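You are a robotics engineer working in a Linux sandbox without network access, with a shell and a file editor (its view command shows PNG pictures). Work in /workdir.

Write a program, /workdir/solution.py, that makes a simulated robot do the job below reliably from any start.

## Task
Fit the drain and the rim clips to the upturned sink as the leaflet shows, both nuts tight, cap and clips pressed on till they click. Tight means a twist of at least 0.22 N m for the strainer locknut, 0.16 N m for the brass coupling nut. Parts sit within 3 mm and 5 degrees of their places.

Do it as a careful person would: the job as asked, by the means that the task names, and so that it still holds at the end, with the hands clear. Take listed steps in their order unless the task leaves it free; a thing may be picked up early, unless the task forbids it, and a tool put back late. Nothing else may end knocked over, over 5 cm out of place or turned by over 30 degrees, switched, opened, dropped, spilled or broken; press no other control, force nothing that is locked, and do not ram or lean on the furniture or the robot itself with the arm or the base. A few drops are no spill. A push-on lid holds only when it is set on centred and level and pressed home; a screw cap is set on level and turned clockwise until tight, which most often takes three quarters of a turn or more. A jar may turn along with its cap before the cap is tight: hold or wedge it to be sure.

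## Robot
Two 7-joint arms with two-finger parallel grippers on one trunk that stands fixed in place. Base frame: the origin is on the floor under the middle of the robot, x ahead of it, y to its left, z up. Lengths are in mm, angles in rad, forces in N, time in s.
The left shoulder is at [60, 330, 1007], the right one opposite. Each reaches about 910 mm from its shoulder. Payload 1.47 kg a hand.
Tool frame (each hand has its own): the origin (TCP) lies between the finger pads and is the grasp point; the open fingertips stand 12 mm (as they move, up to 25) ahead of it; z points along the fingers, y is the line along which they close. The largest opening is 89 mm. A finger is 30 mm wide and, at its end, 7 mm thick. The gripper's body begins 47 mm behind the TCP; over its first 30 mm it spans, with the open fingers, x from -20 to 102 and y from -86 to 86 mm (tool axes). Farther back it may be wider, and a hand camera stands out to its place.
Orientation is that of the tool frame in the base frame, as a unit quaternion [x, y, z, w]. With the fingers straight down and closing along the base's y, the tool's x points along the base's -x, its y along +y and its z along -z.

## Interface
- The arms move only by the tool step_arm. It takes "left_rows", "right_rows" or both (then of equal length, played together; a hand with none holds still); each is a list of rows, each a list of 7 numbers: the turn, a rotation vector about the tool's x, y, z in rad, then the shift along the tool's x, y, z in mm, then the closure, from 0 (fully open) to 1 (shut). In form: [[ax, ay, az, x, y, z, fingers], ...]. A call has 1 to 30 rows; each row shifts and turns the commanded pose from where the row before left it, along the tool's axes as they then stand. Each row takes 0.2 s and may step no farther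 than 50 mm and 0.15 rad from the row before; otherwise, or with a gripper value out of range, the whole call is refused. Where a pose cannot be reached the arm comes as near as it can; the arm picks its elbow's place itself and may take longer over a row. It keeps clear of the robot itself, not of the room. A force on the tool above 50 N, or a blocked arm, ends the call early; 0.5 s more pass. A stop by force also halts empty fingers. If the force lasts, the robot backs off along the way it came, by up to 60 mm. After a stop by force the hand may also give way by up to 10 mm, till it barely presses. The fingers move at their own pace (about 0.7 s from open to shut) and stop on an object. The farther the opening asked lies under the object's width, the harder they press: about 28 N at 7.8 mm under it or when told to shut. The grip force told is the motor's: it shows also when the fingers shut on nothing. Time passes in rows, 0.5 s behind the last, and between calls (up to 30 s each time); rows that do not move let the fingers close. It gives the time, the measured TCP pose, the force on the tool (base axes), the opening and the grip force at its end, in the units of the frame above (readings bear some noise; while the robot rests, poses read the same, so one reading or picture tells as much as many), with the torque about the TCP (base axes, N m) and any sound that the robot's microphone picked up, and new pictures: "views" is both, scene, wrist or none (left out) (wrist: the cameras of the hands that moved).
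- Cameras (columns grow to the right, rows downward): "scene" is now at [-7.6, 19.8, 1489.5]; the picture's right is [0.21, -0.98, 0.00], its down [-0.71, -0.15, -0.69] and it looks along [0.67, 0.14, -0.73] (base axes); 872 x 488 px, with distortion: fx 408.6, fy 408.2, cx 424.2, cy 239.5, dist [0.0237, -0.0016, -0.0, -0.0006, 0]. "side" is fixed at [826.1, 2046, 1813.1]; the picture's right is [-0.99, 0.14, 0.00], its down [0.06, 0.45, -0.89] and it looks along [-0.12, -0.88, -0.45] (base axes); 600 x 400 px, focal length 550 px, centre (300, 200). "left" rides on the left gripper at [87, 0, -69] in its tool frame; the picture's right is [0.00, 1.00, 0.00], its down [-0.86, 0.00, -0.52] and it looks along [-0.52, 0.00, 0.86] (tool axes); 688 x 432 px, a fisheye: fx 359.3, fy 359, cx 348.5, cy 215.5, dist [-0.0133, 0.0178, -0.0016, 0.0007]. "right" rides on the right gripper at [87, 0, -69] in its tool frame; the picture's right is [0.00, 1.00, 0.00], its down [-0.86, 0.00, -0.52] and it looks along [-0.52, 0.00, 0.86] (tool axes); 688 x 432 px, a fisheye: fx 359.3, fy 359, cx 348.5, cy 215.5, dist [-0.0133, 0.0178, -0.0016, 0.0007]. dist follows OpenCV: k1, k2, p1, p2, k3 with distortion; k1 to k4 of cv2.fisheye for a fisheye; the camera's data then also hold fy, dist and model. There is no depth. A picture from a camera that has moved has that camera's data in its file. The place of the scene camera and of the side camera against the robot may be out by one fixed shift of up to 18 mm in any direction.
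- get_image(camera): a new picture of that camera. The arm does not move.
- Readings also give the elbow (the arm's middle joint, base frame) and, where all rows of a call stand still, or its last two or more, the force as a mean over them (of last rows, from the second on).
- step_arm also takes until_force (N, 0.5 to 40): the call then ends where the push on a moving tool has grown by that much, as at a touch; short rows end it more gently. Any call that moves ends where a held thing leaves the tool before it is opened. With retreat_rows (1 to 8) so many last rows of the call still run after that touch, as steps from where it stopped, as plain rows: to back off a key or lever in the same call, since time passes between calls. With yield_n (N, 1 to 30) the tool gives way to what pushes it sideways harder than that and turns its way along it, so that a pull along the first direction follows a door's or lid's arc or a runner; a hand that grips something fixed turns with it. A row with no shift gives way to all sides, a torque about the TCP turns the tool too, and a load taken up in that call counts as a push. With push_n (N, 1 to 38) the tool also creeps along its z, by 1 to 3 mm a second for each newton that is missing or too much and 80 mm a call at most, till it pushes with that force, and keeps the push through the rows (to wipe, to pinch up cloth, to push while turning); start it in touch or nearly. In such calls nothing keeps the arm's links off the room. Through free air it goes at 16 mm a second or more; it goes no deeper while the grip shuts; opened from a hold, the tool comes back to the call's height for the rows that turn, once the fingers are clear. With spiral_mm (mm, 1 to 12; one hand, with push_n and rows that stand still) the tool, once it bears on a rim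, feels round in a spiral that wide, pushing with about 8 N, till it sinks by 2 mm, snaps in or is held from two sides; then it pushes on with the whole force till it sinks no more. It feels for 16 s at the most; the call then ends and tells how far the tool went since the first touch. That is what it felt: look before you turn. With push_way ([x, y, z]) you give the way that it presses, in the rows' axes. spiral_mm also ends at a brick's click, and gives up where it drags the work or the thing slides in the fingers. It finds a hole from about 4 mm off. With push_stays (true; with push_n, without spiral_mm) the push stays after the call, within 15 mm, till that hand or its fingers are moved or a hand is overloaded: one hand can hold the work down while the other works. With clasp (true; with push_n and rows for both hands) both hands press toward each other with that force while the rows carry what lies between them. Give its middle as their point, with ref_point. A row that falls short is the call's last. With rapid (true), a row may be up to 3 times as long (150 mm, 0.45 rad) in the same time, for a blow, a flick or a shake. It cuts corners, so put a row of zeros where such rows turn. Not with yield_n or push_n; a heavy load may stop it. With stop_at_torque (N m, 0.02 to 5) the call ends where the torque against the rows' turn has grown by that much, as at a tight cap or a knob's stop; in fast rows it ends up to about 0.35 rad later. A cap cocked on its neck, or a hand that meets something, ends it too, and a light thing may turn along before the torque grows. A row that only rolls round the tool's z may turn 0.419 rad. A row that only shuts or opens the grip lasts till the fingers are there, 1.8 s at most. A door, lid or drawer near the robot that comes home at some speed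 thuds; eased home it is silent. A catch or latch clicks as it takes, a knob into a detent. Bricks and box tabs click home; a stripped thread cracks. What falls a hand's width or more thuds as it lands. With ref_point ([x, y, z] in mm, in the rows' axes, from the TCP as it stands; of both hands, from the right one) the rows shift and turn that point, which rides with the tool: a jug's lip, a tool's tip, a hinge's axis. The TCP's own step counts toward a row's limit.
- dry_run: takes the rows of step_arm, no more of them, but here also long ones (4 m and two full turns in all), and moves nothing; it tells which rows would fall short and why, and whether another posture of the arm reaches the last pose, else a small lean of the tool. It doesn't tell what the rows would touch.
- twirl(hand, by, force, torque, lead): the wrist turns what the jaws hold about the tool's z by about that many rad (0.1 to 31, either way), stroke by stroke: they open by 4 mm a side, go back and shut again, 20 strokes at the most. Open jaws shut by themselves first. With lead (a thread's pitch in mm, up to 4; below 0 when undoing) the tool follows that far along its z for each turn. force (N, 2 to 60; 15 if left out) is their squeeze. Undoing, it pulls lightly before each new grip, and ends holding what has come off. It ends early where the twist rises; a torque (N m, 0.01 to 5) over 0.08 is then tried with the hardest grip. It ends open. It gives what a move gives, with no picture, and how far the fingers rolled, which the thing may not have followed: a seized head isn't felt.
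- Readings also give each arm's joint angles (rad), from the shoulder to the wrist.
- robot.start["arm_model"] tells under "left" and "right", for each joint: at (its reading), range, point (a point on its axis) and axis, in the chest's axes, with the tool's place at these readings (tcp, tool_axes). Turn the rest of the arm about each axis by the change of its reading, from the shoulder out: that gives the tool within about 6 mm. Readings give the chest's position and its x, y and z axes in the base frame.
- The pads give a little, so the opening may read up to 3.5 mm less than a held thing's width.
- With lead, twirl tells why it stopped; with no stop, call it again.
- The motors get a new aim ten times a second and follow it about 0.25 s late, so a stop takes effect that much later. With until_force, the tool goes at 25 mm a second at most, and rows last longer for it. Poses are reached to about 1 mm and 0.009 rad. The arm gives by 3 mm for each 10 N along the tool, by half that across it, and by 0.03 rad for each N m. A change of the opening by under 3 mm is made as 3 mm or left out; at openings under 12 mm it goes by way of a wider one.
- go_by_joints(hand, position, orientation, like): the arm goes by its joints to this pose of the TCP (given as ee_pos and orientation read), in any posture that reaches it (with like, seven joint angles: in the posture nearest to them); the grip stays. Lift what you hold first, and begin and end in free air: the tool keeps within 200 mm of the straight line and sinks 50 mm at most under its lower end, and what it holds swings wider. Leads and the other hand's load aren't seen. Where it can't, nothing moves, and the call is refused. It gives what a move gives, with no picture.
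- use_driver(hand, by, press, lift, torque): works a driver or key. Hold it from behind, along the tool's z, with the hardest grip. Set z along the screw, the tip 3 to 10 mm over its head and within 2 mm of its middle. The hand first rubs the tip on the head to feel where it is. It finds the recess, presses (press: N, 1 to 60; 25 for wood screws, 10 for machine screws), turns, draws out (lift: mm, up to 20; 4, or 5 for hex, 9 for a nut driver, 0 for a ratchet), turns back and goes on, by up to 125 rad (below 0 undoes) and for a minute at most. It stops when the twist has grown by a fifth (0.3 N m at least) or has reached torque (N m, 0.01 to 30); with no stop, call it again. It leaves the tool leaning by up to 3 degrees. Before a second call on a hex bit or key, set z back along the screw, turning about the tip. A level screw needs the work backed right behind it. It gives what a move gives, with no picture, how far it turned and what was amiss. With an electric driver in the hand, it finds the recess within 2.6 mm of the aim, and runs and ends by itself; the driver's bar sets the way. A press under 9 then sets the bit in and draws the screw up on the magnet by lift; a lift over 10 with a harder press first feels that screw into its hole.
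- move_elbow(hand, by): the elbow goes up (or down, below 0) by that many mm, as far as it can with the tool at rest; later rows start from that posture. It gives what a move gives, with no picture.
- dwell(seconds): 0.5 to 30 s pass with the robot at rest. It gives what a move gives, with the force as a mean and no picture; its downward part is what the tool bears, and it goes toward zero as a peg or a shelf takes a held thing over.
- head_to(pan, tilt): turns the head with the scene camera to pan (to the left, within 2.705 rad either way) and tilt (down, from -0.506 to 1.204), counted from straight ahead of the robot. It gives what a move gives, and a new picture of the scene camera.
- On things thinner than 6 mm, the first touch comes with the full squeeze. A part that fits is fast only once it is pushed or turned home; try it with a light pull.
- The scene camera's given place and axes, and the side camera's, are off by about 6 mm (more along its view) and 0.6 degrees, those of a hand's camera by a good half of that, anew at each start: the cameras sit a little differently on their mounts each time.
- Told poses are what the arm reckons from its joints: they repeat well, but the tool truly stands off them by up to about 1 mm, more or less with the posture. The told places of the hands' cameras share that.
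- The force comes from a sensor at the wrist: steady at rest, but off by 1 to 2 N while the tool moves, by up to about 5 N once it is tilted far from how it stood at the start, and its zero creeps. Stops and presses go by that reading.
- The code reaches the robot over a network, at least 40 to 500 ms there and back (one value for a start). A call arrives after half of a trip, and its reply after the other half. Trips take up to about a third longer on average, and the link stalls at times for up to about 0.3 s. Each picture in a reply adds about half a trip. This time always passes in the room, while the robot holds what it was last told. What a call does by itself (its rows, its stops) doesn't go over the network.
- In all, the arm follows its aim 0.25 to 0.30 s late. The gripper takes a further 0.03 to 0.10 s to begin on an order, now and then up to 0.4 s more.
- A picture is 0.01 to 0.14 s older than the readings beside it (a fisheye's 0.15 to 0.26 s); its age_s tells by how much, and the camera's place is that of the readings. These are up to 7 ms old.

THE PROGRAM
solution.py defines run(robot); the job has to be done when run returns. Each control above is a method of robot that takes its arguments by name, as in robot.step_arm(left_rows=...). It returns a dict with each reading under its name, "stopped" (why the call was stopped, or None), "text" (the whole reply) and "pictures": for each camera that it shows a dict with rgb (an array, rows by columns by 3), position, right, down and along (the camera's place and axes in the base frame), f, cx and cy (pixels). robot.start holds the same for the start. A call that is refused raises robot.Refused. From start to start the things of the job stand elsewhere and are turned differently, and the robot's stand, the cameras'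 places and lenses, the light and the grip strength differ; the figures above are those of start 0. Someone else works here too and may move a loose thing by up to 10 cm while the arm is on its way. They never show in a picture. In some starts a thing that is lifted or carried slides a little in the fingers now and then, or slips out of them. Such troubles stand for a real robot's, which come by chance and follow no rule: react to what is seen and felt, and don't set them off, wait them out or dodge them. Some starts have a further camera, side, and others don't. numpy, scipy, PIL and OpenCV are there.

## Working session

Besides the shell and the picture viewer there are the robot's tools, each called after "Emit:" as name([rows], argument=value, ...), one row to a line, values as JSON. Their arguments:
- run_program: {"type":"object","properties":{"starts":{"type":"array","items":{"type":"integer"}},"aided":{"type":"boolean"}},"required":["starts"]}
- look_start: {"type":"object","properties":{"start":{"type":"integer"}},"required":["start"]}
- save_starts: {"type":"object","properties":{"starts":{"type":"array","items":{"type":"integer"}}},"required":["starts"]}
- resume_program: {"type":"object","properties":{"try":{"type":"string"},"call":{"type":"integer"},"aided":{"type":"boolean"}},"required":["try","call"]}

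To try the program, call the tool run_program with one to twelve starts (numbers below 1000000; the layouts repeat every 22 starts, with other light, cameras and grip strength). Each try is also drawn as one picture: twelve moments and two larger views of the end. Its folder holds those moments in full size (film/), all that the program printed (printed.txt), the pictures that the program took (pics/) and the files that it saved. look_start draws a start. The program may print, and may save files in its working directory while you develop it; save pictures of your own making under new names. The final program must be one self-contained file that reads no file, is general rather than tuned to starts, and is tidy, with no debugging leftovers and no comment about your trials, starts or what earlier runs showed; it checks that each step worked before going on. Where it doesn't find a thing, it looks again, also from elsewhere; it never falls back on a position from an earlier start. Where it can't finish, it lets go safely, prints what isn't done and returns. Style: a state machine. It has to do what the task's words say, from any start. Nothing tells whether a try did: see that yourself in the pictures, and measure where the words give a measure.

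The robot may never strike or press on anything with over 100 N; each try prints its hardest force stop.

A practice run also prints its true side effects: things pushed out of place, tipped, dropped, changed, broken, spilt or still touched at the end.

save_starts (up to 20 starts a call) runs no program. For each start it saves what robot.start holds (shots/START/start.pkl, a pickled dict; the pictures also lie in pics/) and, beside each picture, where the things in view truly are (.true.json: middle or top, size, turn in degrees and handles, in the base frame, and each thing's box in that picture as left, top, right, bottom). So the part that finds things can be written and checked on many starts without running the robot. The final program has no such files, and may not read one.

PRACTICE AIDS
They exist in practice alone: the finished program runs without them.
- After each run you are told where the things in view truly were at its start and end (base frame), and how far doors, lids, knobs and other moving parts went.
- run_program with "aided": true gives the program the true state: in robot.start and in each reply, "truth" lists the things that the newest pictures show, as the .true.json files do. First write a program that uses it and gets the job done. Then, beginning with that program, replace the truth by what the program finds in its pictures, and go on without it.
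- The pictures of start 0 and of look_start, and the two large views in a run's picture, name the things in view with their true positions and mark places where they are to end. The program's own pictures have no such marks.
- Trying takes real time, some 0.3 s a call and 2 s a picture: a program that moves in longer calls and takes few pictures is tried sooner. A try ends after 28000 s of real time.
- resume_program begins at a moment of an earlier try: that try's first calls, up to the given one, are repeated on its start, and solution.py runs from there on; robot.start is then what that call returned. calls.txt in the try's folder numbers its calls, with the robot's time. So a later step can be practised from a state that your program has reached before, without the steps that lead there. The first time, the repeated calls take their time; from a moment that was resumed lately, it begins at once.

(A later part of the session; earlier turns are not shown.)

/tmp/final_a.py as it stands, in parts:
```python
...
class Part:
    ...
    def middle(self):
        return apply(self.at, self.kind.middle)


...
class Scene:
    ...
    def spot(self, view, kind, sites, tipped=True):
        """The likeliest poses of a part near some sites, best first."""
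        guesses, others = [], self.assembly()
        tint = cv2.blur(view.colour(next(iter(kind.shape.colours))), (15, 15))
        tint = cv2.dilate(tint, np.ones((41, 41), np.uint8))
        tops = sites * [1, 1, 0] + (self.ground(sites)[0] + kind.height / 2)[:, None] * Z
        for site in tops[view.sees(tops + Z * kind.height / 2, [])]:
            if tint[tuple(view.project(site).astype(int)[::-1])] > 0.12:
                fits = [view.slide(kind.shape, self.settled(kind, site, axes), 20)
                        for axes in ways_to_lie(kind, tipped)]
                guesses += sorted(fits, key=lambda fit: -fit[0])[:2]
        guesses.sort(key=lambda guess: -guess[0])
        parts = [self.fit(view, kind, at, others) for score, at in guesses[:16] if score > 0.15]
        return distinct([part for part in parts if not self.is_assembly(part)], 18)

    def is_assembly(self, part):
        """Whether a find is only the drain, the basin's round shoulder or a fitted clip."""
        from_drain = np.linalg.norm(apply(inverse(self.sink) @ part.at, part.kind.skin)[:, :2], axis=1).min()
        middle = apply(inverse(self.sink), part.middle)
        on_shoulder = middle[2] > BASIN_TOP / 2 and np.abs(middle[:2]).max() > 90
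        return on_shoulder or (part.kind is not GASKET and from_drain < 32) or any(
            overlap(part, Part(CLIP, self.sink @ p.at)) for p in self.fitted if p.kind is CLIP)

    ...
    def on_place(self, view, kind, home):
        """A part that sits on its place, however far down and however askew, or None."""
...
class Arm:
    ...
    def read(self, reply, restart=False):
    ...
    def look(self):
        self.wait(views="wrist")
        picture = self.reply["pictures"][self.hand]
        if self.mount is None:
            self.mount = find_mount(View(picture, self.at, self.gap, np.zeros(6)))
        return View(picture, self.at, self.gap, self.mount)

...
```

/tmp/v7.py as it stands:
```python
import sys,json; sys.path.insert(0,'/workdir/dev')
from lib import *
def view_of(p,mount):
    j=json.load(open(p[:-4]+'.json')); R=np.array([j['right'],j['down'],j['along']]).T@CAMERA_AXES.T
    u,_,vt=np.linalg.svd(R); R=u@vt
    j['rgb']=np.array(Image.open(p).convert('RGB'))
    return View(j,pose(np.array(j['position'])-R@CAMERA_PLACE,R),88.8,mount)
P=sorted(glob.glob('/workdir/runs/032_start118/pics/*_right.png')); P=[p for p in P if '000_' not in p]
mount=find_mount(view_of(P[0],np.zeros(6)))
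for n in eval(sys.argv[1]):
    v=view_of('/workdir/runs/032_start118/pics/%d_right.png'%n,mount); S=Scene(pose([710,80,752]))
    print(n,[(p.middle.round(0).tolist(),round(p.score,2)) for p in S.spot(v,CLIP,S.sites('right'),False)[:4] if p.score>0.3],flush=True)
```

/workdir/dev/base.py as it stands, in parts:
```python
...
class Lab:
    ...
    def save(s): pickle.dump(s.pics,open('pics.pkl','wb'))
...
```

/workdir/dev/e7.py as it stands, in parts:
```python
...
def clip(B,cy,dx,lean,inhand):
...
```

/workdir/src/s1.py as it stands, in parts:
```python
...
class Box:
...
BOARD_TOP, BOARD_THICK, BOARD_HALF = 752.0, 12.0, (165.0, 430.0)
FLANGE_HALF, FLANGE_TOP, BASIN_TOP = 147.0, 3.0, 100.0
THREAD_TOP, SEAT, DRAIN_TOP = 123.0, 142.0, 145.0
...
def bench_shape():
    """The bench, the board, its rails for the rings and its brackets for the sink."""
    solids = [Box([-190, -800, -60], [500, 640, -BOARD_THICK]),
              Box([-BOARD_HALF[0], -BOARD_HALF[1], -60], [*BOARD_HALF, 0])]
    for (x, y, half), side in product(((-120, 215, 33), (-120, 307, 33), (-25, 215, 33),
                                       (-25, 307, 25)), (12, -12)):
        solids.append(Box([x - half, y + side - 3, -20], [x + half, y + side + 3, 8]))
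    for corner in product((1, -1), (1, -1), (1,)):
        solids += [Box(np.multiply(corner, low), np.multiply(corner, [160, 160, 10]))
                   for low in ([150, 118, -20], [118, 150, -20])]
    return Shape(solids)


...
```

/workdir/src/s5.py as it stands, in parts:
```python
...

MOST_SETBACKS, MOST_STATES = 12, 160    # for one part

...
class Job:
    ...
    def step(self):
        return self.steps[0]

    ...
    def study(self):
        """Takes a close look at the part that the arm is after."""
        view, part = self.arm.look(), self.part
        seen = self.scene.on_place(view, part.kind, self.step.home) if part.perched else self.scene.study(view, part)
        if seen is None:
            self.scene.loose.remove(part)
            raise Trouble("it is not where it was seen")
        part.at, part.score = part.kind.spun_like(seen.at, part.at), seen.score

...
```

View /tmp/a.png

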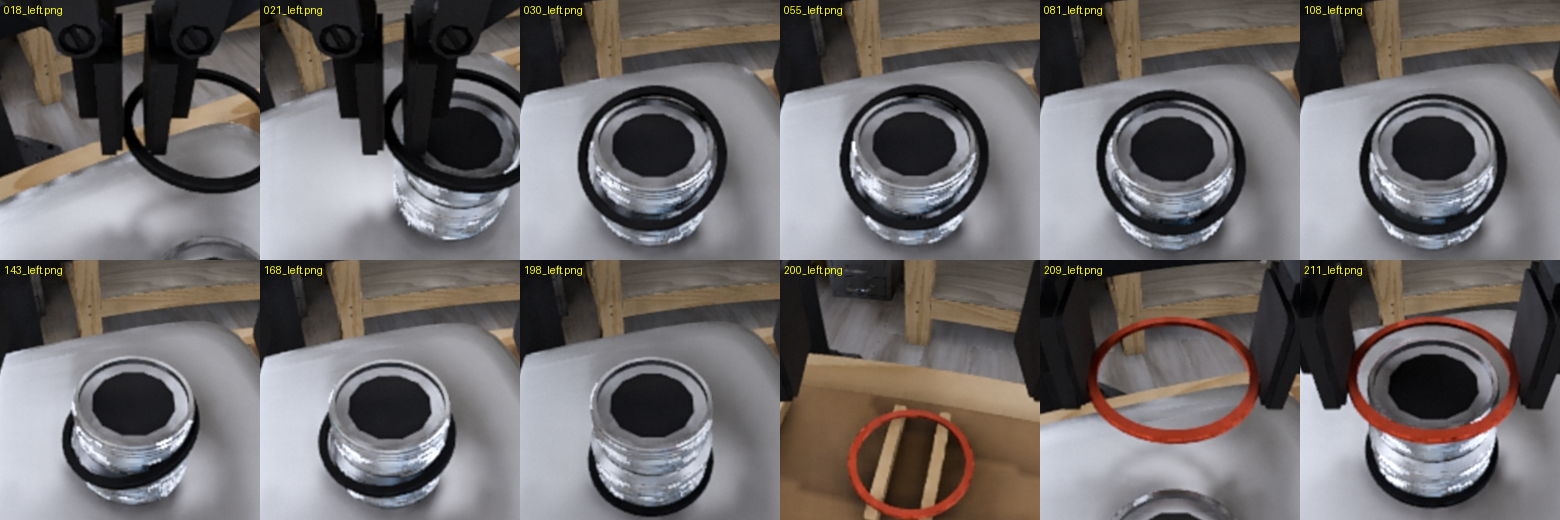

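```bash
cd /workdir; grep -h -i "torque" runs/026_start70/printed.txt runs/026_start85/printed.txt | cut -c1-260 | head -8; python3 - <<'EOF'
def sub(name, *pairs):
    s=open(name).read()
    for a,b in pairs:
        assert s.count(a)==1,(name,a,s.count(a))
        s=s.replace(a,b)
    open(name,'w').write(s)
sub('src/s1.py',("FLANGE_HALF, FLANGE_TOP, BASIN_TOP =","BENCH_FRONT = -190.0\nFLANGE_HALF, FLANGE_TOP, BASIN_TOP ="),
 ("Box([-190, -800, -60]","Box([BENCH_FRONT, -800, -60]"))
sub('src/s3.py',("if not self.is_assembly(part)], 18)","if not self.is_mistaken(part)], 18)"),
 ('''    def is_assembly(self, part):
        """Whether a find is only the drain, the basin's round shoulder or a fitted clip."""
''','''    def is_mistaken(self, part):
        """Whether a find is only the floor, the basin's round shoulder, the drain or a fitted clip."""
'''),
 ("        return on_shoulder or (part.kind","        return middle[0] < BENCH_FRONT + 3 or on_shoulder or (part.kind"))
sub('src/s5.py',("MOST_SETBACKS, MOST_STATES = 12, 160","MOST_SETBACKS, MOST_STATES = 15, 160"),
 ("""        view, part = self.arm.look(), self.part
        seen = self.scene.on_place(view, part.kind, self.step.home) if part.perched else self.scene.study(view, part)
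        if seen is None:
            self.scene.loose.remove(part)
""","""        view, part, scene = self.arm.look(), self.part, self.scene
        seen = scene.on_place(view, part.kind, self.step.home) if part.perched else scene.study(view, part)
        if seen is None:
            scene.loose.remove(part)
"""))
EOF
dev/mk.sh; diff /tmp/final_a.py solution.py; (python3 /tmp/v7.py "[405,430]" & timeout 100 python3 dev/smoke.py "[4]" | tail -2; wait); cp solution.py /tmp/final_b.py
```

```text
   > 267.1 ['fingers rolled: 6.72', 'strokes: 5'] the twist at the wrist rose to the torque asked for
   > 269.3  stopped in row 2 (left hand): the torque grew by the amount asked; the commanded pose is now the measured one
   > 549.8  stopped in row 10 (left hand): the torque grew by the amount asked; the commanded pose is now the measured one
   > 554.1  stopped in row 3 (left hand): the torque grew by the amount asked; the commanded pose is now the measured one
   > 267.3 ['fingers rolled: 6.51', 'strokes: 5'] the twist at the wrist rose to the torque asked for
   > 269.3  stopped in row 3 (left hand): the torque grew by the amount asked; the commanded pose is now the measured one
   > 520.3  stopped in row 19 (left hand): the torque grew by the amount asked; the commanded pose is now the measured one
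   > 526.3  stopped in row 3 (left hand): the torque grew by the amount asked; the commanded pose is now the measured one
2026 solution.py
255a256
> BENCH_FRONT = -190.0
269c270
<     solids = [Box([-190, -800, -60], [500, 640, -BOARD_THICK]),
---
>     solids = [Box([BENCH_FRONT, -800, -60], [500, 640, -BOARD_THICK]),
706c707
<         return distinct([part for part in parts if not self.is_assembly(part)], 18)
---
>         return distinct([part for part in parts if not self.is_mistaken(part)], 18)
708,709c709,710
<     def is_assembly(self, part):
<         """Whether a find is only the drain, the basin's round shoulder or a fitted clip."""
---
>     def is_mistaken(self, part):
>         """Whether a find is only the floor, the basin's round shoulder, the drain or a fitted clip."""
713c714
<         return on_shoulder or (part.kind is not GASKET and from_drain < 32) or any(
---
>         return middle[0] < BENCH_FRONT + 3 or on_shoulder or (part.kind is not GASKET and from_drain < 32) or any(
1370c1371
< MOST_SETBACKS, MOST_STATES = 12, 160    # for one part
---
> MOST_SETBACKS, MOST_STATES = 15, 160    # for one part
1635,1636c1636,1637
<         view, part = self.arm.look(), self.part
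<         seen = self.scene.on_place(view, part.kind, self.step.home) if part.perched else self.scene.study(view, part)
---
>         view, part, scene = self.arm.look(), self.part, self.scene
>         seen = scene.on_place(view, part.kind, self.step.home) if part.perched else scene.study(view, part)
1638c1639
<             self.scene.loose.remove(part)
---
>             scene.loose.remove(part)
405 [([766.0, -56.0, 778.0], 0.54)]
430 [([768.0, -56.0, 777.0], 0.73), ([554.0, -340.0, 758.0], 0.69)]
All parts are fitted.
4 sim 671 calls 343 cpu 44 least 0.23 approach:cap approach:rim  search:rim 
```

Emit:
run_program(starts=[110,114,116,120,121,122,125,127,128,129])

```text
start 110: the program ran to its end; ended at 975 s after 469 calls; force stops 0; side effects: none; picture: runs/033_start110/film.png
truly, at the start (base frame, mm): rubber drain gasket middle [590.0, 345.0, 762.0], turned -90.0 degrees; fiber friction ring middle [590.0, 437.0, 761.0], turned -90.0 degrees; flanged tailpiece washer middle [685.0, 437.0, 766.0], turned -90.0 degrees; chrome tailpiece middle [764.0, -78.0, 789.0], turned -62.0 degrees; strainer locknut middle [685.0, 345.0, 766.0], turned -90.0 degrees; brass coupling nut middle [590.0, -177.0, 760.0], turned -90.0 degrees; pipe dust cap middle [590.0, -85.0, 760.0], turned -90.0 degrees; sink rim clip middle [779.0, 425.0, 759.0], turned -31.0 degrees; sink rim clip middle [571.0, 562.0, 759.0], turned 90.0 degrees; sink rim clip middle [705.0, -292.0, 759.0], turned -113.0 degrees; sink rim clip middle [765.0, -135.0, 759.0], turned 110.0 degrees
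truly, at the end (base frame, mm): rubber drain gasket middle [708.0, 131.0, 854.0], turned -105.0 degrees; fiber friction ring middle [708.0, 131.0, 857.0], turned -117.0 degrees; flanged tailpiece washer middle [708.0, 131.0, 900.0], turned -121.0 degrees; chrome tailpiece middle [708.0, 131.0, 935.0], turned -46.0 degrees; strainer locknut middle [708.0, 132.0, 865.0], turned -115.0 degrees; brass coupling nut middle [708.0, 132.0, 895.0], turned -96.0 degrees; pipe dust cap middle [708.0, 131.0, 969.0], turned -75.0 degrees; sink rim clip middle [767.0, 267.0, 776.0], turned 89.0 degrees; sink rim clip middle [647.0, 267.0, 776.0], turned 90.0 degrees; sink rim clip middle [768.0, -3.0, 776.0], turned -90.0 degrees; sink rim clip middle [648.0, -3.0, 776.0], turned -90.0 degrees
rubber gasket fitted
fibre ring fitted
locknut fitted
flanged washer fitted
tailpiece fitted
coupling nut fitted
cap fitted
rim clip fitted
rim clip fitted
rim clip fitted
rim clip fitted
All parts are fitted.

start 114: the program ran to its end; ended at 1027 s after 495 calls; force stops 0; side effects: none; picture: runs/033_start114/film.png
truly, at the start (base frame, mm): rubber drain gasket middle [590.0, 345.0, 762.0], turned -90.0 degrees; fiber friction ring middle [590.0, 437.0, 761.0], turned -90.0 degrees; flanged tailpiece washer middle [685.0, 437.0, 766.0], turned -90.0 degrees; chrome tailpiece middle [685.0, -85.0, 789.0], turned -90.0 degrees; strainer locknut middle [685.0, 345.0, 766.0], turned -90.0 degrees; brass coupling nut middle [761.0, -160.0, 760.0], turned 178.0 degrees; pipe dust cap middle [590.0, -85.0, 760.0], turned -90.0 degrees; sink rim clip middle [594.0, 570.0, 754.0], turned 90.0 degrees; sink rim clip middle [638.0, 537.0, 759.0], turned 108.0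 degrees; sink rim clip middle [662.0, -258.0, 759.0], turned -91.0 degrees; sink rim clip middle [781.0, -101.0, 759.0], turned -54.0 degrees; upturned bar sink middle [710.0, 130.0, 824.0], turned -90.0 degrees
truly, at the end (base frame, mm): rubber drain gasket middle [711.0, 131.0, 854.0], turned -102.0 degrees; fiber friction ring middle [711.0, 130.0, 857.0], turned -119.0 degrees; flanged tailpiece washer middle [711.0, 131.0, 900.0], turned -122.0 degrees; chrome tailpiece middle [711.0, 131.0, 935.0], turned -72.0 degrees; strainer locknut middle [711.0, 131.0, 865.0], turned -126.0 degrees; brass coupling nut middle [711.0, 131.0, 895.0], turned -162.0 degrees; pipe dust cap middle [711.0, 131.0, 969.0], turned -83.0 degrees; sink rim clip middle [652.0, 266.0, 776.0], turned 89.0 degrees; sink rim clip middle [772.0, 265.0, 776.0], turned 91.0 degrees; sink rim clip middle [770.0, -5.0, 776.0], turned -91.0 degrees; sink rim clip middle [650.0, -4.0, 776.0], turned -91.0 degrees
rubber gasket, press_ring: it does not go down
rubber gasket fitted
fibre ring fitted
locknut fitted
flanged washer fitted
tailpiece fitted
coupling nut fitted
cap fitted
rim clip fitted
rim clip fitted
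rim clip fitted
rim clip fitted
All parts are fitted.

start 116: the program ran to its end; ended at 1159 s after 677 calls; force stops 0; side effects: none; picture: runs/033_start116/film.png
truly, at the start (base frame, mm): rubber drain gasket middle [590.0, 345.0, 762.0], turned -90.0 degrees; fiber friction ring middle [590.0, 437.0, 761.0], turned -90.0 degrees; flanged tailpiece washer middle [685.0, 437.0, 766.0], turned -90.0 degrees; chrome tailpiece middle [746.0, -198.0, 789.0], turned -58.0 degrees; strainer locknut middle [685.0, 345.0, 766.0], turned -90.0 degrees; brass coupling nut middle [590.0, -177.0, 760.0], turned -90.0 degrees; pipe dust cap middle [590.0, -85.0, 760.0], turned -90.0 degrees; sink rim clip middle [737.0, 446.0, 759.0], turned 149.0 degrees; sink rim clip middle [605.0, 554.0, 759.0], turned 88.0 degrees; sink rim clip middle [537.0, -122.0, 752.0], turned 176.0 degrees; sink rim clip middle [756.0, -139.0, 759.0], turned 50.0 degrees; upturned bar sink middle [710.0, 130.0, 824.0], turned -90.0 degrees
truly, at the end (base frame, mm): rubber drain gasket middle [711.0, 130.0, 854.0], turned -113.0 degrees; fiber friction ring middle [710.0, 131.0, 857.0], turned -116.0 degrees; flanged tailpiece washer middle [667.0, -143.0, 758.0], turned -161.0 degrees; chrome tailpiece middle [667.0, -143.0, 793.0], turned -80.0 degrees; strainer locknut middle [710.0, 130.0, 865.0], turned -111.0 degrees; brass coupling nut middle [590.0, -177.0, 760.0], turned -90.0 degrees; pipe dust cap middle [590.0, -85.0, 760.0], turned -90.0 degrees; sink rim clip middle [737.0, 446.0, 759.0], turned 149.0 degrees; sink rim clip middle [605.0, 554.0, 759.0], turned 88.0 degrees; sink rim clip middle [537.0, -122.0, 752.0], turned 175.0 degrees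; sink rim clip middle [756.0, -139.0, 759.0], turned 50.0 degrees
rubber gasket fitted
fibre ring fitted
locknut fitted
flanged washer fitted
tailpiece, press_home: it does not go home
tailpiece, press_home: it does not go home
tailpiece, inspect: it sits askew
tailpiece, press_home: it does not go home
tailpiece, press_home: it does not go home
tailpiece, inspect: it sits askew
tailpiece, insert: it does not go on
tailpiece, insert: it does not go on
tailpiece, insert: it does not go on
flanged washer, inspect: it sits askew
flanged washer, grasp: the fingers did not get hold of it
flanged washer, approach: its pose is not clear
flanged washer, grasp: the fingers did not get hold of it
flanged washer, plan: it is not where it was seen
flanged washer, plan: it is not where it was seen
flanged washer, approach: it is not where it was seen
flanged washer, plan: it is not where it was seen
flanged washer, plan: it is not where it was seen
flanged washer, plan: it is not where it was seen
flanged washer, approach: it is not where it was seen
flanged washer, plan: it is not where it was seen
flanged washer, plan: it is not where it was seen
flanged washer, plan: it is not where it was seen
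flanged washer, plan: it is not where it was seen
flanged washer, approach: it is not where it was seen
Not done: flanged washer, tailpiece, coupling nut, cap, rim clip, rim clip, rim clip, rim clip

start 120: the program ran to its end; ended at 989 s after 452 calls; force stops 0; side effects: none; picture: runs/033_start120/film.png
truly, at the start (base frame, mm): rubber drain gasket middle [590.0, 295.0, 762.0], turned -90.0 degrees; fiber friction ring middle [590.0, 387.0, 761.0], turned -90.0 degrees; flanged tailpiece washer middle [685.0, 387.0, 766.0], turned -90.0 degrees; chrome tailpiece middle [685.0, -135.0, 789.0], turned -90.0 degrees; strainer locknut middle [685.0, 295.0, 766.0], turned -90.0 degrees; brass coupling nut middle [774.0, -160.0, 760.0], turned 155.0 degrees; pipe dust cap middle [590.0, -135.0, 760.0], turned -90.0 degrees; sink rim clip middle [531.0, 471.0, 752.0], turned 177.0 degrees; sink rim clip middle [591.0, 483.0, 759.0], turned -17.0 degrees; sink rim clip middle [692.0, -314.0, 759.0], turned 170.0 degrees; sink rim clip middle [714.0, -243.0, 759.0], turned -130.0 degrees; upturned bar sink middle [710.0, 80.0, 824.0], turned -90.0 degrees
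truly, at the end (base frame, mm): rubber drain gasket middle [711.0, 80.0, 854.0], turned -74.0 degrees; fiber friction ring middle [710.0, 81.0, 857.0], turned -105.0 degrees; flanged tailpiece washer middle [710.0, 81.0, 900.0], turned -114.0 degrees; chrome tailpiece middle [710.0, 81.0, 935.0], turned -77.0 degrees; strainer locknut middle [710.0, 81.0, 865.0], turned -162.0 degrees; brass coupling nut middle [710.0, 81.0, 895.0], turned 175.0 degrees; pipe dust cap middle [710.0, 81.0, 969.0], turned -82.0 degrees; sink rim clip middle [771.0, 215.0, 776.0], turned 90.0 degrees; sink rim clip middle [651.0, 216.0, 776.0], turned 89.0 degrees; sink rim clip middle [649.0, -54.0, 776.0], turned -91.0 degrees; sink rim clip middle [769.0, -55.0, 776.0], turned -90.0 degrees
rubber gasket fitted
fibre ring fitted
locknut fitted
flanged washer fitted
tailpiece, approach: it is not where it was seen
tailpiece fitted
coupling nut fitted
cap fitted
rim clip fitted
rim clip fitted
rim clip fitted
rim clip fitted
All parts are fitted.

start 121: the program ran to its end; ended at 1195 s after 543 calls; force stops 0; side effects: none; picture: runs/033_start121/film.png
truly, at the start (base frame, mm): rubber drain gasket middle [590.0, 295.0, 762.0], turned -90.0 degrees; fiber friction ring middle [590.0, 387.0, 761.0], turned -90.0 degrees; flanged tailpiece washer middle [685.0, 387.0, 766.0], turned -90.0 degrees; chrome tailpiece middle [762.0, -195.0, 789.0], turned -45.0 degrees; strainer locknut middle [685.0, 295.0, 766.0], turned -90.0 degrees; brass coupling nut middle [590.0, -227.0, 760.0], turned -90.0 degrees; pipe dust cap middle [763.0, -114.0, 760.0], turned 100.0 degrees; sink rim clip middle [678.0, 468.0, 759.0], turned -22.0 degrees; sink rim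 clip middle [728.0, 503.0, 759.0], turned 137.0 degrees; sink rim clip middle [654.0, -318.0, 759.0], turned -144.0 degrees; sink rim clip middle [685.0, -227.0, 773.0], turned -90.0 degrees
truly, at the end (base frame, mm): rubber drain gasket middle [709.0, 81.0, 854.0], turned -73.0 degrees; fiber friction ring middle [709.0, 81.0, 857.0], turned -108.0 degrees; flanged tailpiece washer middle [709.0, 80.0, 900.0], turned -109.0 degrees; chrome tailpiece middle [709.0, 80.0, 935.0], turned -25.0 degrees; strainer locknut middle [709.0, 81.0, 865.0], turned -111.0 degrees; brass coupling nut middle [709.0, 81.0, 895.0], turned -67.0 degrees; pipe dust cap middle [709.0, 80.0, 969.0], turned 114.0 degrees; sink rim clip middle [769.0, 216.0, 776.0], turned 89.0 degrees; sink rim clip middle [649.0, 216.0, 776.0], turned 90.0 degrees; sink rim clip middle [649.0, -54.0, 776.0], turned -90.0 degrees; sink rim clip middle [769.0, -54.0, 776.0], turned -91.0 degrees
rubber gasket, press_ring: it does not go down
rubber gasket fitted
fibre ring, align: it cannot be made out in the fingers
fibre ring, carry: it cannot be made out in the fingers
fibre ring, align: it cannot be made out in the fingers
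fibre ring fitted
locknut fitted
flanged washer fitted
tailpiece fitted
coupling nut fitted
cap fitted
rim clip fitted
rim clip fitted
rim clip fitted
rim clip fitted
All parts are fitted.

start 122: the program ran to its end; ended at 1101 s after 503 calls; force stops 0; side effects: none; picture: runs/033_start122/film.png
truly, at the start (base frame, mm): rubber drain gasket middle [590.0, 295.0, 762.0], turned -90.0 degrees; fiber friction ring middle [590.0, 387.0, 761.0], turned -90.0 degrees; flanged tailpiece washer middle [685.0, 387.0, 766.0], turned -90.0 degrees; chrome tailpiece middle [752.0, -178.0, 789.0], turned -83.0 degrees; strainer locknut middle [685.0, 295.0, 766.0], turned -90.0 degrees; brass coupling nut middle [590.0, -227.0, 760.0], turned -90.0 degrees; pipe dust cap middle [590.0, -135.0, 760.0], turned -90.0 degrees; sink rim clip middle [594.0, 497.0, 759.0], turned 15.0 degrees; sink rim clip middle [748.0, 314.0, 759.0], turned -179.0 degrees; sink rim clip middle [636.0, -363.0, 753.0], turned -90.0 degrees; sink rim clip middle [702.0, -210.0, 759.0], turned -162.0 degrees
truly, at the end (base frame, mm): rubber drain gasket middle [711.0, 81.0, 854.0], turned -66.0 degrees; fiber friction ring middle [709.0, 80.0, 857.0], turned -112.0 degrees; flanged tailpiece washer middle [709.0, 80.0, 900.0], turned -115.0 degrees; chrome tailpiece middle [709.0, 80.0, 935.0], turned -72.0 degrees; strainer locknut middle [709.0, 81.0, 865.0], turned -175.0 degrees; brass coupling nut middle [709.0, 81.0, 895.0], turned -71.0 degrees; pipe dust cap middle [709.0, 80.0, 969.0], turned -86.0 degrees; sink rim clip middle [770.0, 216.0, 776.0], turned 91.0 degrees; sink rim clip middle [650.0, 216.0, 776.0], turned 89.0 degrees; sink rim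 clip middle [649.0, -54.0, 776.0], turned -90.0 degrees; sink rim clip middle [769.0, -54.0, 776.0], turned -90.0 degrees
rubber gasket fitted
fibre ring fitted
locknut, lift: it slipped out of the fingers
locknut fitted
flanged washer fitted
tailpiece fitted
coupling nut fitted
cap fitted
rim clip fitted
rim clip, approach: it is not where it was seen
rim clip fitted
rim clip fitted
rim clip fitted
All parts are fitted.

start 125: the program ran to its end; ended at 1583 s after 553 calls; force stops 0; side effects: none; picture: runs/033_start125/film.png
truly, at the start (base frame, mm): rubber drain gasket middle [590.0, 345.0, 762.0], turned -90.0 degrees; fiber friction ring middle [590.0, 437.0, 761.0], turned -90.0 degrees; flanged tailpiece washer middle [685.0, 437.0, 766.0], turned -90.0 degrees; chrome tailpiece middle [685.0, -85.0, 789.0], turned -90.0 degrees; strainer locknut middle [685.0, 345.0, 766.0], turned -90.0 degrees; brass coupling nut middle [590.0, -177.0, 760.0], turned -90.0 degrees; pipe dust cap middle [746.0, -173.0, 760.0], turned -153.0 degrees; sink rim clip middle [559.0, 540.0, 759.0], turned -88.0 degrees; sink rim clip middle [754.0, 336.0, 759.0], turned -178.0 degrees; sink rim clip middle [628.0, -248.0, 759.0], turned 114.0 degrees; sink rim clip middle [685.0, -177.0, 773.0], turned -90.0 degrees
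truly, at the end (base frame, mm): rubber drain gasket middle [710.0, 131.0, 854.0], turned -113.0 degrees; fiber friction ring middle [710.0, 131.0, 857.0], turned -124.0 degrees; flanged tailpiece washer middle [710.0, 132.0, 900.0], turned -121.0 degrees; chrome tailpiece middle [710.0, 132.0, 935.0], turned -72.0 degrees; strainer locknut middle [710.0, 132.0, 865.0], turned -91.0 degrees; brass coupling nut middle [710.0, 132.0, 895.0], turned -80.0 degrees; pipe dust cap middle [710.0, 132.0, 969.0], turned -126.0 degrees; sink rim clip middle [708.0, 500.0, 759.0], turned -80.0 degrees; sink rim clip middle [770.0, 267.0, 776.0], turned 90.0 degrees; sink rim clip middle [650.0, -3.0, 776.0], turned -90.0 degrees; sink rim clip middle [770.0, -3.0, 776.0], turned -89.0 degrees
rubber gasket fitted
fibre ring fitted
locknut fitted
flanged washer fitted
tailpiece fitted
coupling nut fitted
cap fitted
rim clip fitted
rim clip fitted
rim clip fitted
rim clip, plan: there is no way to get hold of it
rim clip, plan: there is no way to get hold of it
rim clip, approach: its pose is not clear
rim clip, approach: the hand cannot get to its place
rim clip, approach: the hand cannot get to its place
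rim clip, approach: the hand cannot get to its place
rim clip, approach: the hand cannot get to its place
rim clip, plan: there is no way to get hold of it
rim clip, plan: there is no way to get hold of it
rim clip, approach: its pose is not clear
rim clip, plan: there is no way to get hold of it
rim clip, plan: there is no way to get hold of it
rim clip, plan: there is no way to get hold of it
rim clip, plan: there is no way to get hold of it
rim clip, approach: the hand cannot get to its place
rim clip, approach: it is not where it was seen
Not done: rim clip

start 127: the program ran to its end; ended at 1018 s after 461 calls; force stops 0; side effects: none; picture: runs/033_start127/film.png
truly, at the start (base frame, mm): rubber drain gasket middle [590.0, 295.0, 762.0], turned -90.0 degrees; fiber friction ring middle [590.0, 387.0, 761.0], turned -90.0 degrees; flanged tailpiece washer middle [685.0, 387.0, 766.0], turned -90.0 degrees; chrome tailpiece middle [733.0, -128.0, 789.0], turned 98.0 degrees; strainer locknut middle [685.0, 295.0, 766.0], turned -90.0 degrees; brass coupling nut middle [590.0, -227.0, 760.0], turned -90.0 degrees; pipe dust cap middle [782.0, -210.0, 760.0], turned 117.0 degrees; sink rim clip middle [572.0, 512.0, 759.0], turned 75.0 degrees; sink rim clip middle [745.0, 378.0, 759.0], turned -165.0 degrees; sink rim clip middle [745.0, -307.0, 759.0], turned 78.0 degrees; sink rim clip middle [710.0, -187.0, 759.0], turned -112.0 degrees
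truly, at the end (base frame, mm): rubber drain gasket middle [708.0, 81.0, 854.0], turned -70.0 degrees; fiber friction ring middle [707.0, 81.0, 857.0], turned -122.0 degrees; flanged tailpiece washer middle [708.0, 81.0, 900.0], turned -175.0 degrees; chrome tailpiece middle [708.0, 81.0, 935.0], turned 46.0 degrees; strainer locknut middle [707.0, 81.0, 865.0], turned -92.0 degrees; brass coupling nut middle [707.0, 81.0, 895.0], turned -75.0 degrees; pipe dust cap middle [708.0, 81.0, 969.0], turned 135.0 degrees; sink rim clip middle [647.0, 216.0, 776.0], turned 91.0 degrees; sink rim clip middle [767.0, 216.0, 776.0], turned 90.0 degrees; sink rim clip middle [648.0, -54.0, 776.0], turned -90.0 degrees; sink rim clip middle [768.0, -54.0, 776.0], turned -90.0 degrees
rubber gasket fitted
fibre ring fitted
locknut fitted
flanged washer fitted
tailpiece fitted
coupling nut fitted
cap fitted
rim clip fitted
rim clip fitted
rim clip fitted
rim clip fitted
All parts are fitted.

start 128: the program ran to its end; ended at 993 s after 463 calls; force stops 0; side effects: none; picture: runs/033_start128/film.png
truly, at the start (base frame, mm): rubber drain gasket middle [590.0, 345.0, 762.0], turned -90.0 degrees; fiber friction ring middle [590.0, 437.0, 761.0], turned -90.0 degrees; flanged tailpiece washer middle [685.0, 437.0, 766.0], turned -90.0 degrees; chrome tailpiece middle [719.0, -65.0, 789.0], turned -162.0 degrees; strainer locknut middle [685.0, 345.0, 766.0], turned -90.0 degrees; brass coupling nut middle [590.0, -177.0, 760.0], turned -90.0 degrees; pipe dust cap middle [782.0, -60.0, 760.0], turned -178.0 degrees; sink rim clip middle [693.0, 554.0, 759.0], turned 129.0 degrees; sink rim clip middle [627.0, 577.0, 752.0], turned 90.0 degrees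; sink rim clip middle [535.0, -211.0, 752.0], turned -173.0 degrees; sink rim clip middle [731.0, -155.0, 759.0], turned -41.0 degrees; upturned bar sink middle [710.0, 130.0, 824.0], turned -90.0 degrees; sink kit board middle [710.0, 130.0, 750.0], turned -90.0 degrees
truly, at the end (base frame, mm): rubber drain gasket middle [709.0, 131.0, 854.0], turned -100.0 degrees; fiber friction ring middle [709.0, 130.0, 857.0], turned -120.0 degrees; flanged tailpiece washer middle [709.0, 131.0, 900.0], turned -118.0 degrees; chrome tailpiece middle [709.0, 131.0, 935.0], turned -136.0 degrees; strainer locknut middle [709.0, 131.0, 865.0], turned -115.0 degrees; brass coupling nut middle [709.0, 131.0, 895.0], turned -62.0 degrees; pipe dust cap middle [709.0, 131.0, 969.0], turned -171.0 degrees; sink rim clip middle [768.0, 266.0, 776.0], turned 91.0 degrees; sink rim clip middle [648.0, 266.0, 776.0], turned 90.0 degrees; sink rim clip middle [770.0, -4.0, 776.0], turned -91.0 degrees; sink rim clip middle [650.0, -4.0, 776.0], turned -90.0 degrees
rubber gasket fitted
fibre ring fitted
locknut fitted
flanged washer fitted
tailpiece fitted
coupling nut fitted
cap fitted
rim clip fitted
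rim clip fitted
rim clip fitted
rim clip fitted
All parts are fitted.

start 129: the program ran to its end; ended at 1011 s after 476 calls; force stops 0; side effects: none; picture: runs/033_start129/film.png
truly, at the start (base frame, mm): rubber drain gasket middle [590.0, 295.0, 762.0], turned -90.0 degrees; fiber friction ring middle [590.0, 387.0, 761.0], turned -90.0 degrees; flanged tailpiece washer middle [685.0, 387.0, 766.0], turned -90.0 degrees; chrome tailpiece middle [755.0, -150.0, 789.0], turned 54.0 degrees; strainer locknut middle [685.0, 295.0, 766.0], turned -90.0 degrees; brass coupling nut middle [590.0, -227.0, 760.0], turned -90.0 degrees; pipe dust cap middle [764.0, -218.0, 760.0], turned -7.0 degrees; sink rim clip middle [757.0, 491.0, 759.0], turned -12.0 degrees; sink rim clip middle [778.0, 308.0, 759.0], turned 3.0 degrees; sink rim clip middle [695.0, -313.0, 759.0], turned 21.0 degrees; sink rim clip middle [685.0, -227.0, 773.0], turned -90.0 degrees
truly, at the end (base frame, mm): rubber drain gasket middle [710.0, 80.0, 854.0], turned -78.0 degrees; fiber friction ring middle [710.0, 80.0, 857.0], turned -110.0 degrees; flanged tailpiece washer middle [710.0, 81.0, 900.0], turned -100.0 degrees; chrome tailpiece middle [710.0, 81.0, 935.0], turned 75.0 degrees; strainer locknut middle [710.0, 80.0, 865.0], turned -129.0 degrees; brass coupling nut middle [710.0, 80.0, 895.0], turned -66.0 degrees; pipe dust cap middle [710.0, 81.0, 969.0], turned 16.0 degrees; sink rim clip middle [770.0, 215.0, 776.0], turned 90.0 degrees; sink rim clip middle [650.0, 216.0, 776.0], turned 90.0 degrees; sink rim clip middle [649.0, -54.0, 776.0], turned -90.0 degrees; sink rim clip middle [769.0, -55.0, 776.0], turned -90.0 degrees
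rubber gasket fitted
fibre ring fitted
locknut fitted
flanged washer fitted
tailpiece fitted
coupling nut fitted
cap fitted
rim clip fitted
rim clip fitted
rim clip fitted
rim clip fitted
All parts are fitted.
```

```bash
cd /workdir; cmp solution.py runs/033_start125/solution.py && echo "solution.py is the version just run"; python3 - <<'EOF'
from PIL import Image, ImageDraw
import glob
def sheet(P,out,cols=6):
    W=Image.new('RGB',(cols*275,(len(P)+cols-1)//cols*173))
    for k,p in enumerate(P):
        a=Image.open(p).convert('RGB').rotate(180).resize((275,173)); ImageDraw.Draw(a).text((4,4),p.split('start')[1].replace('/pics',''),fill='yellow'); W.paste(a,(k%cols*275,k//cols*173))
    W.save(out)
A=[p for p in sorted(glob.glob('runs/033_start116/pics/*_right.png')) if '000_' not in p][2:14]
B=sorted(glob.glob('runs/033_start125/pics/*_left.png'))[-36::2]
sheet(A+B,'/tmp/a.png')
S=(110,114,116,120,121,122,125,127,128,129)
W=Image.new('RGB',(5*320,2*304))
for k,s in enumerate(S):
    a=Image.open(sorted(glob.glob(f'runs/033_start{s}/film/*.png'))[-1]).convert('RGB'); w,h=a.size
    a=a.crop((int(w*.25),int(h*.08),int(w*.72),int(h*.88))).resize((320,304),Image.LANCZOS); ImageDraw.Draw(a).text((4,4),str(s),fill='yellow'); W.paste(a,(k%5*320,k//5*304))
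W.save('/tmp/ends.png')
EOF
```

```text
solution.py is the version just run
```

View /tmp/a.png

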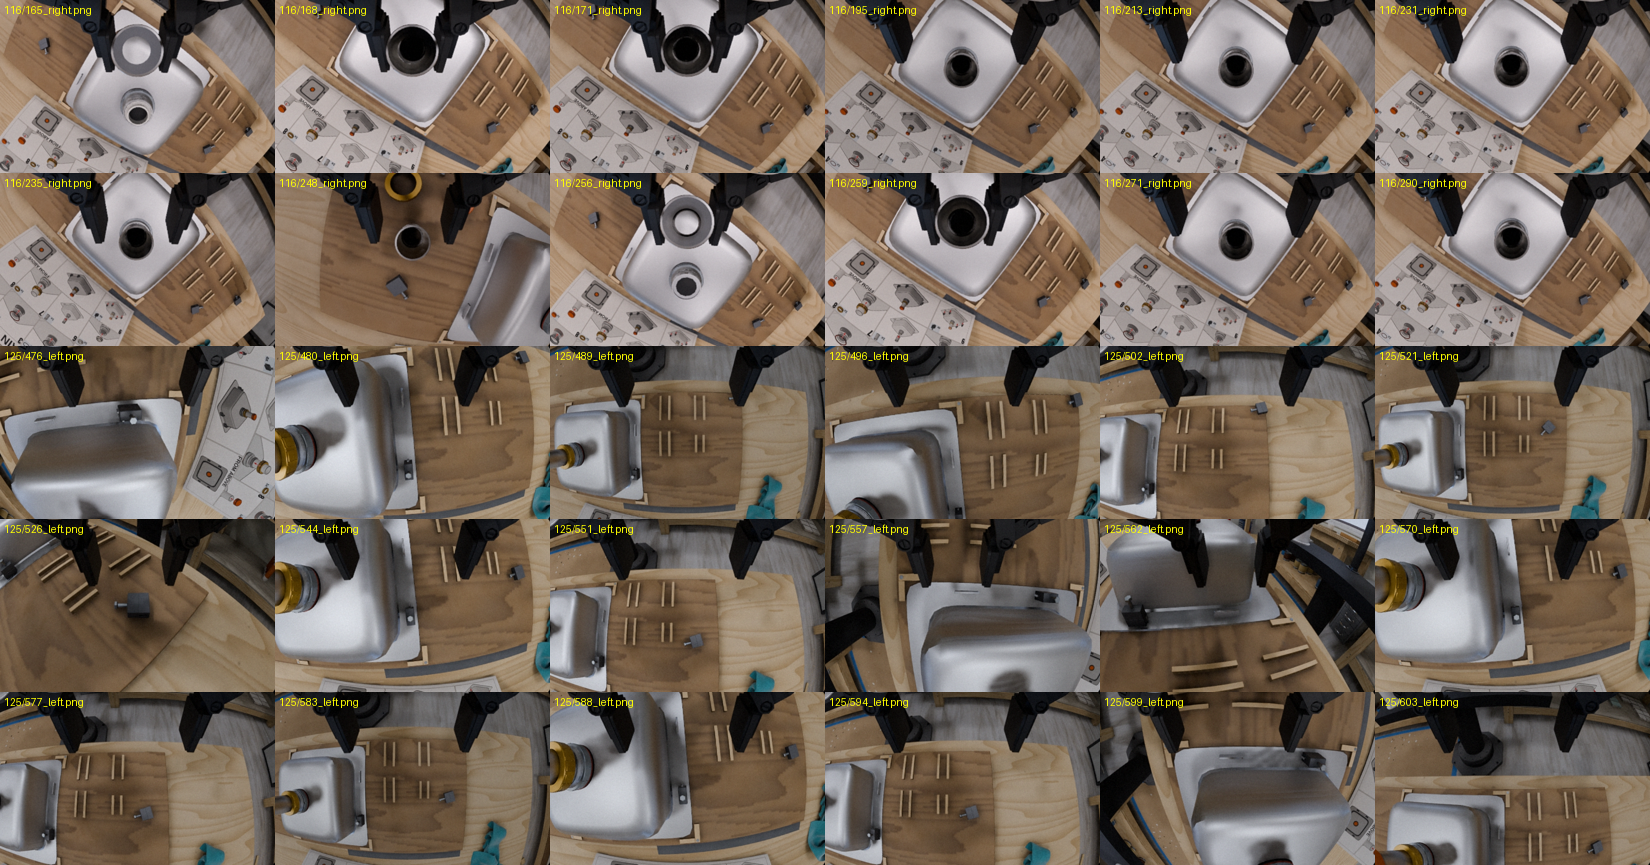

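View /tmp/ends.png

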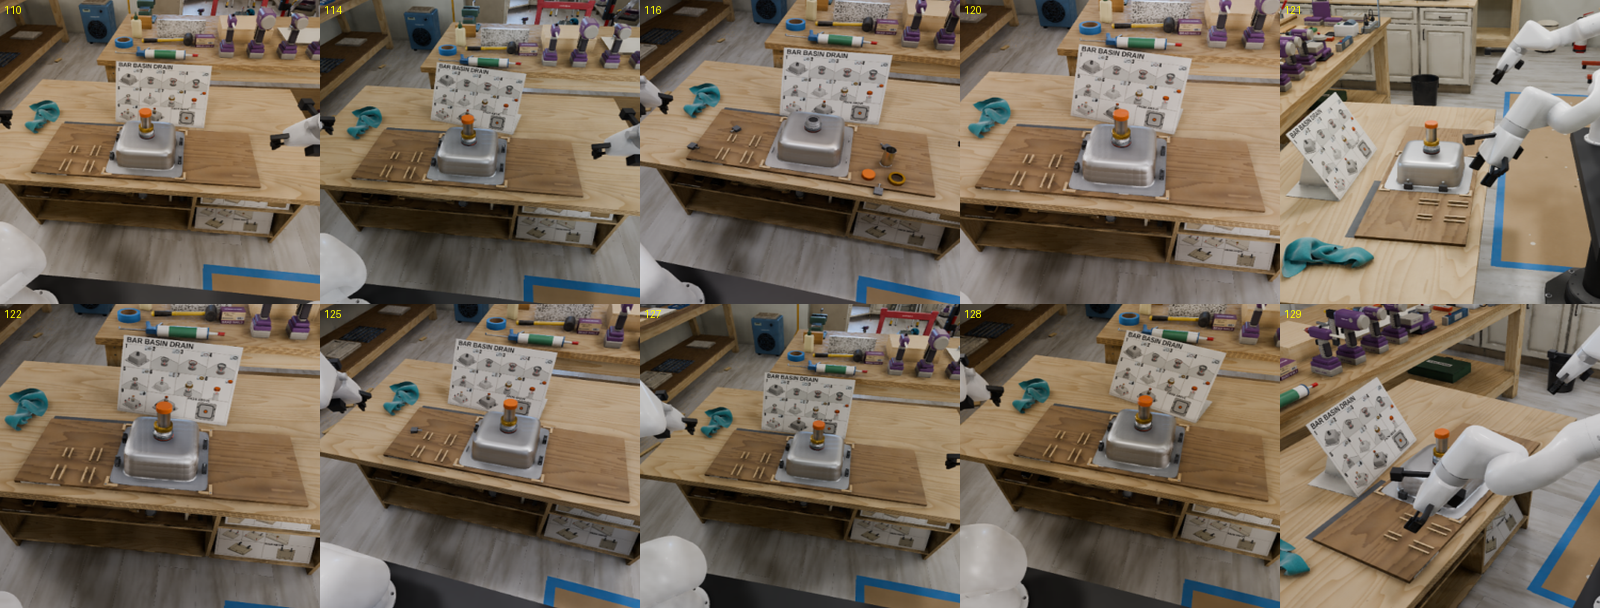

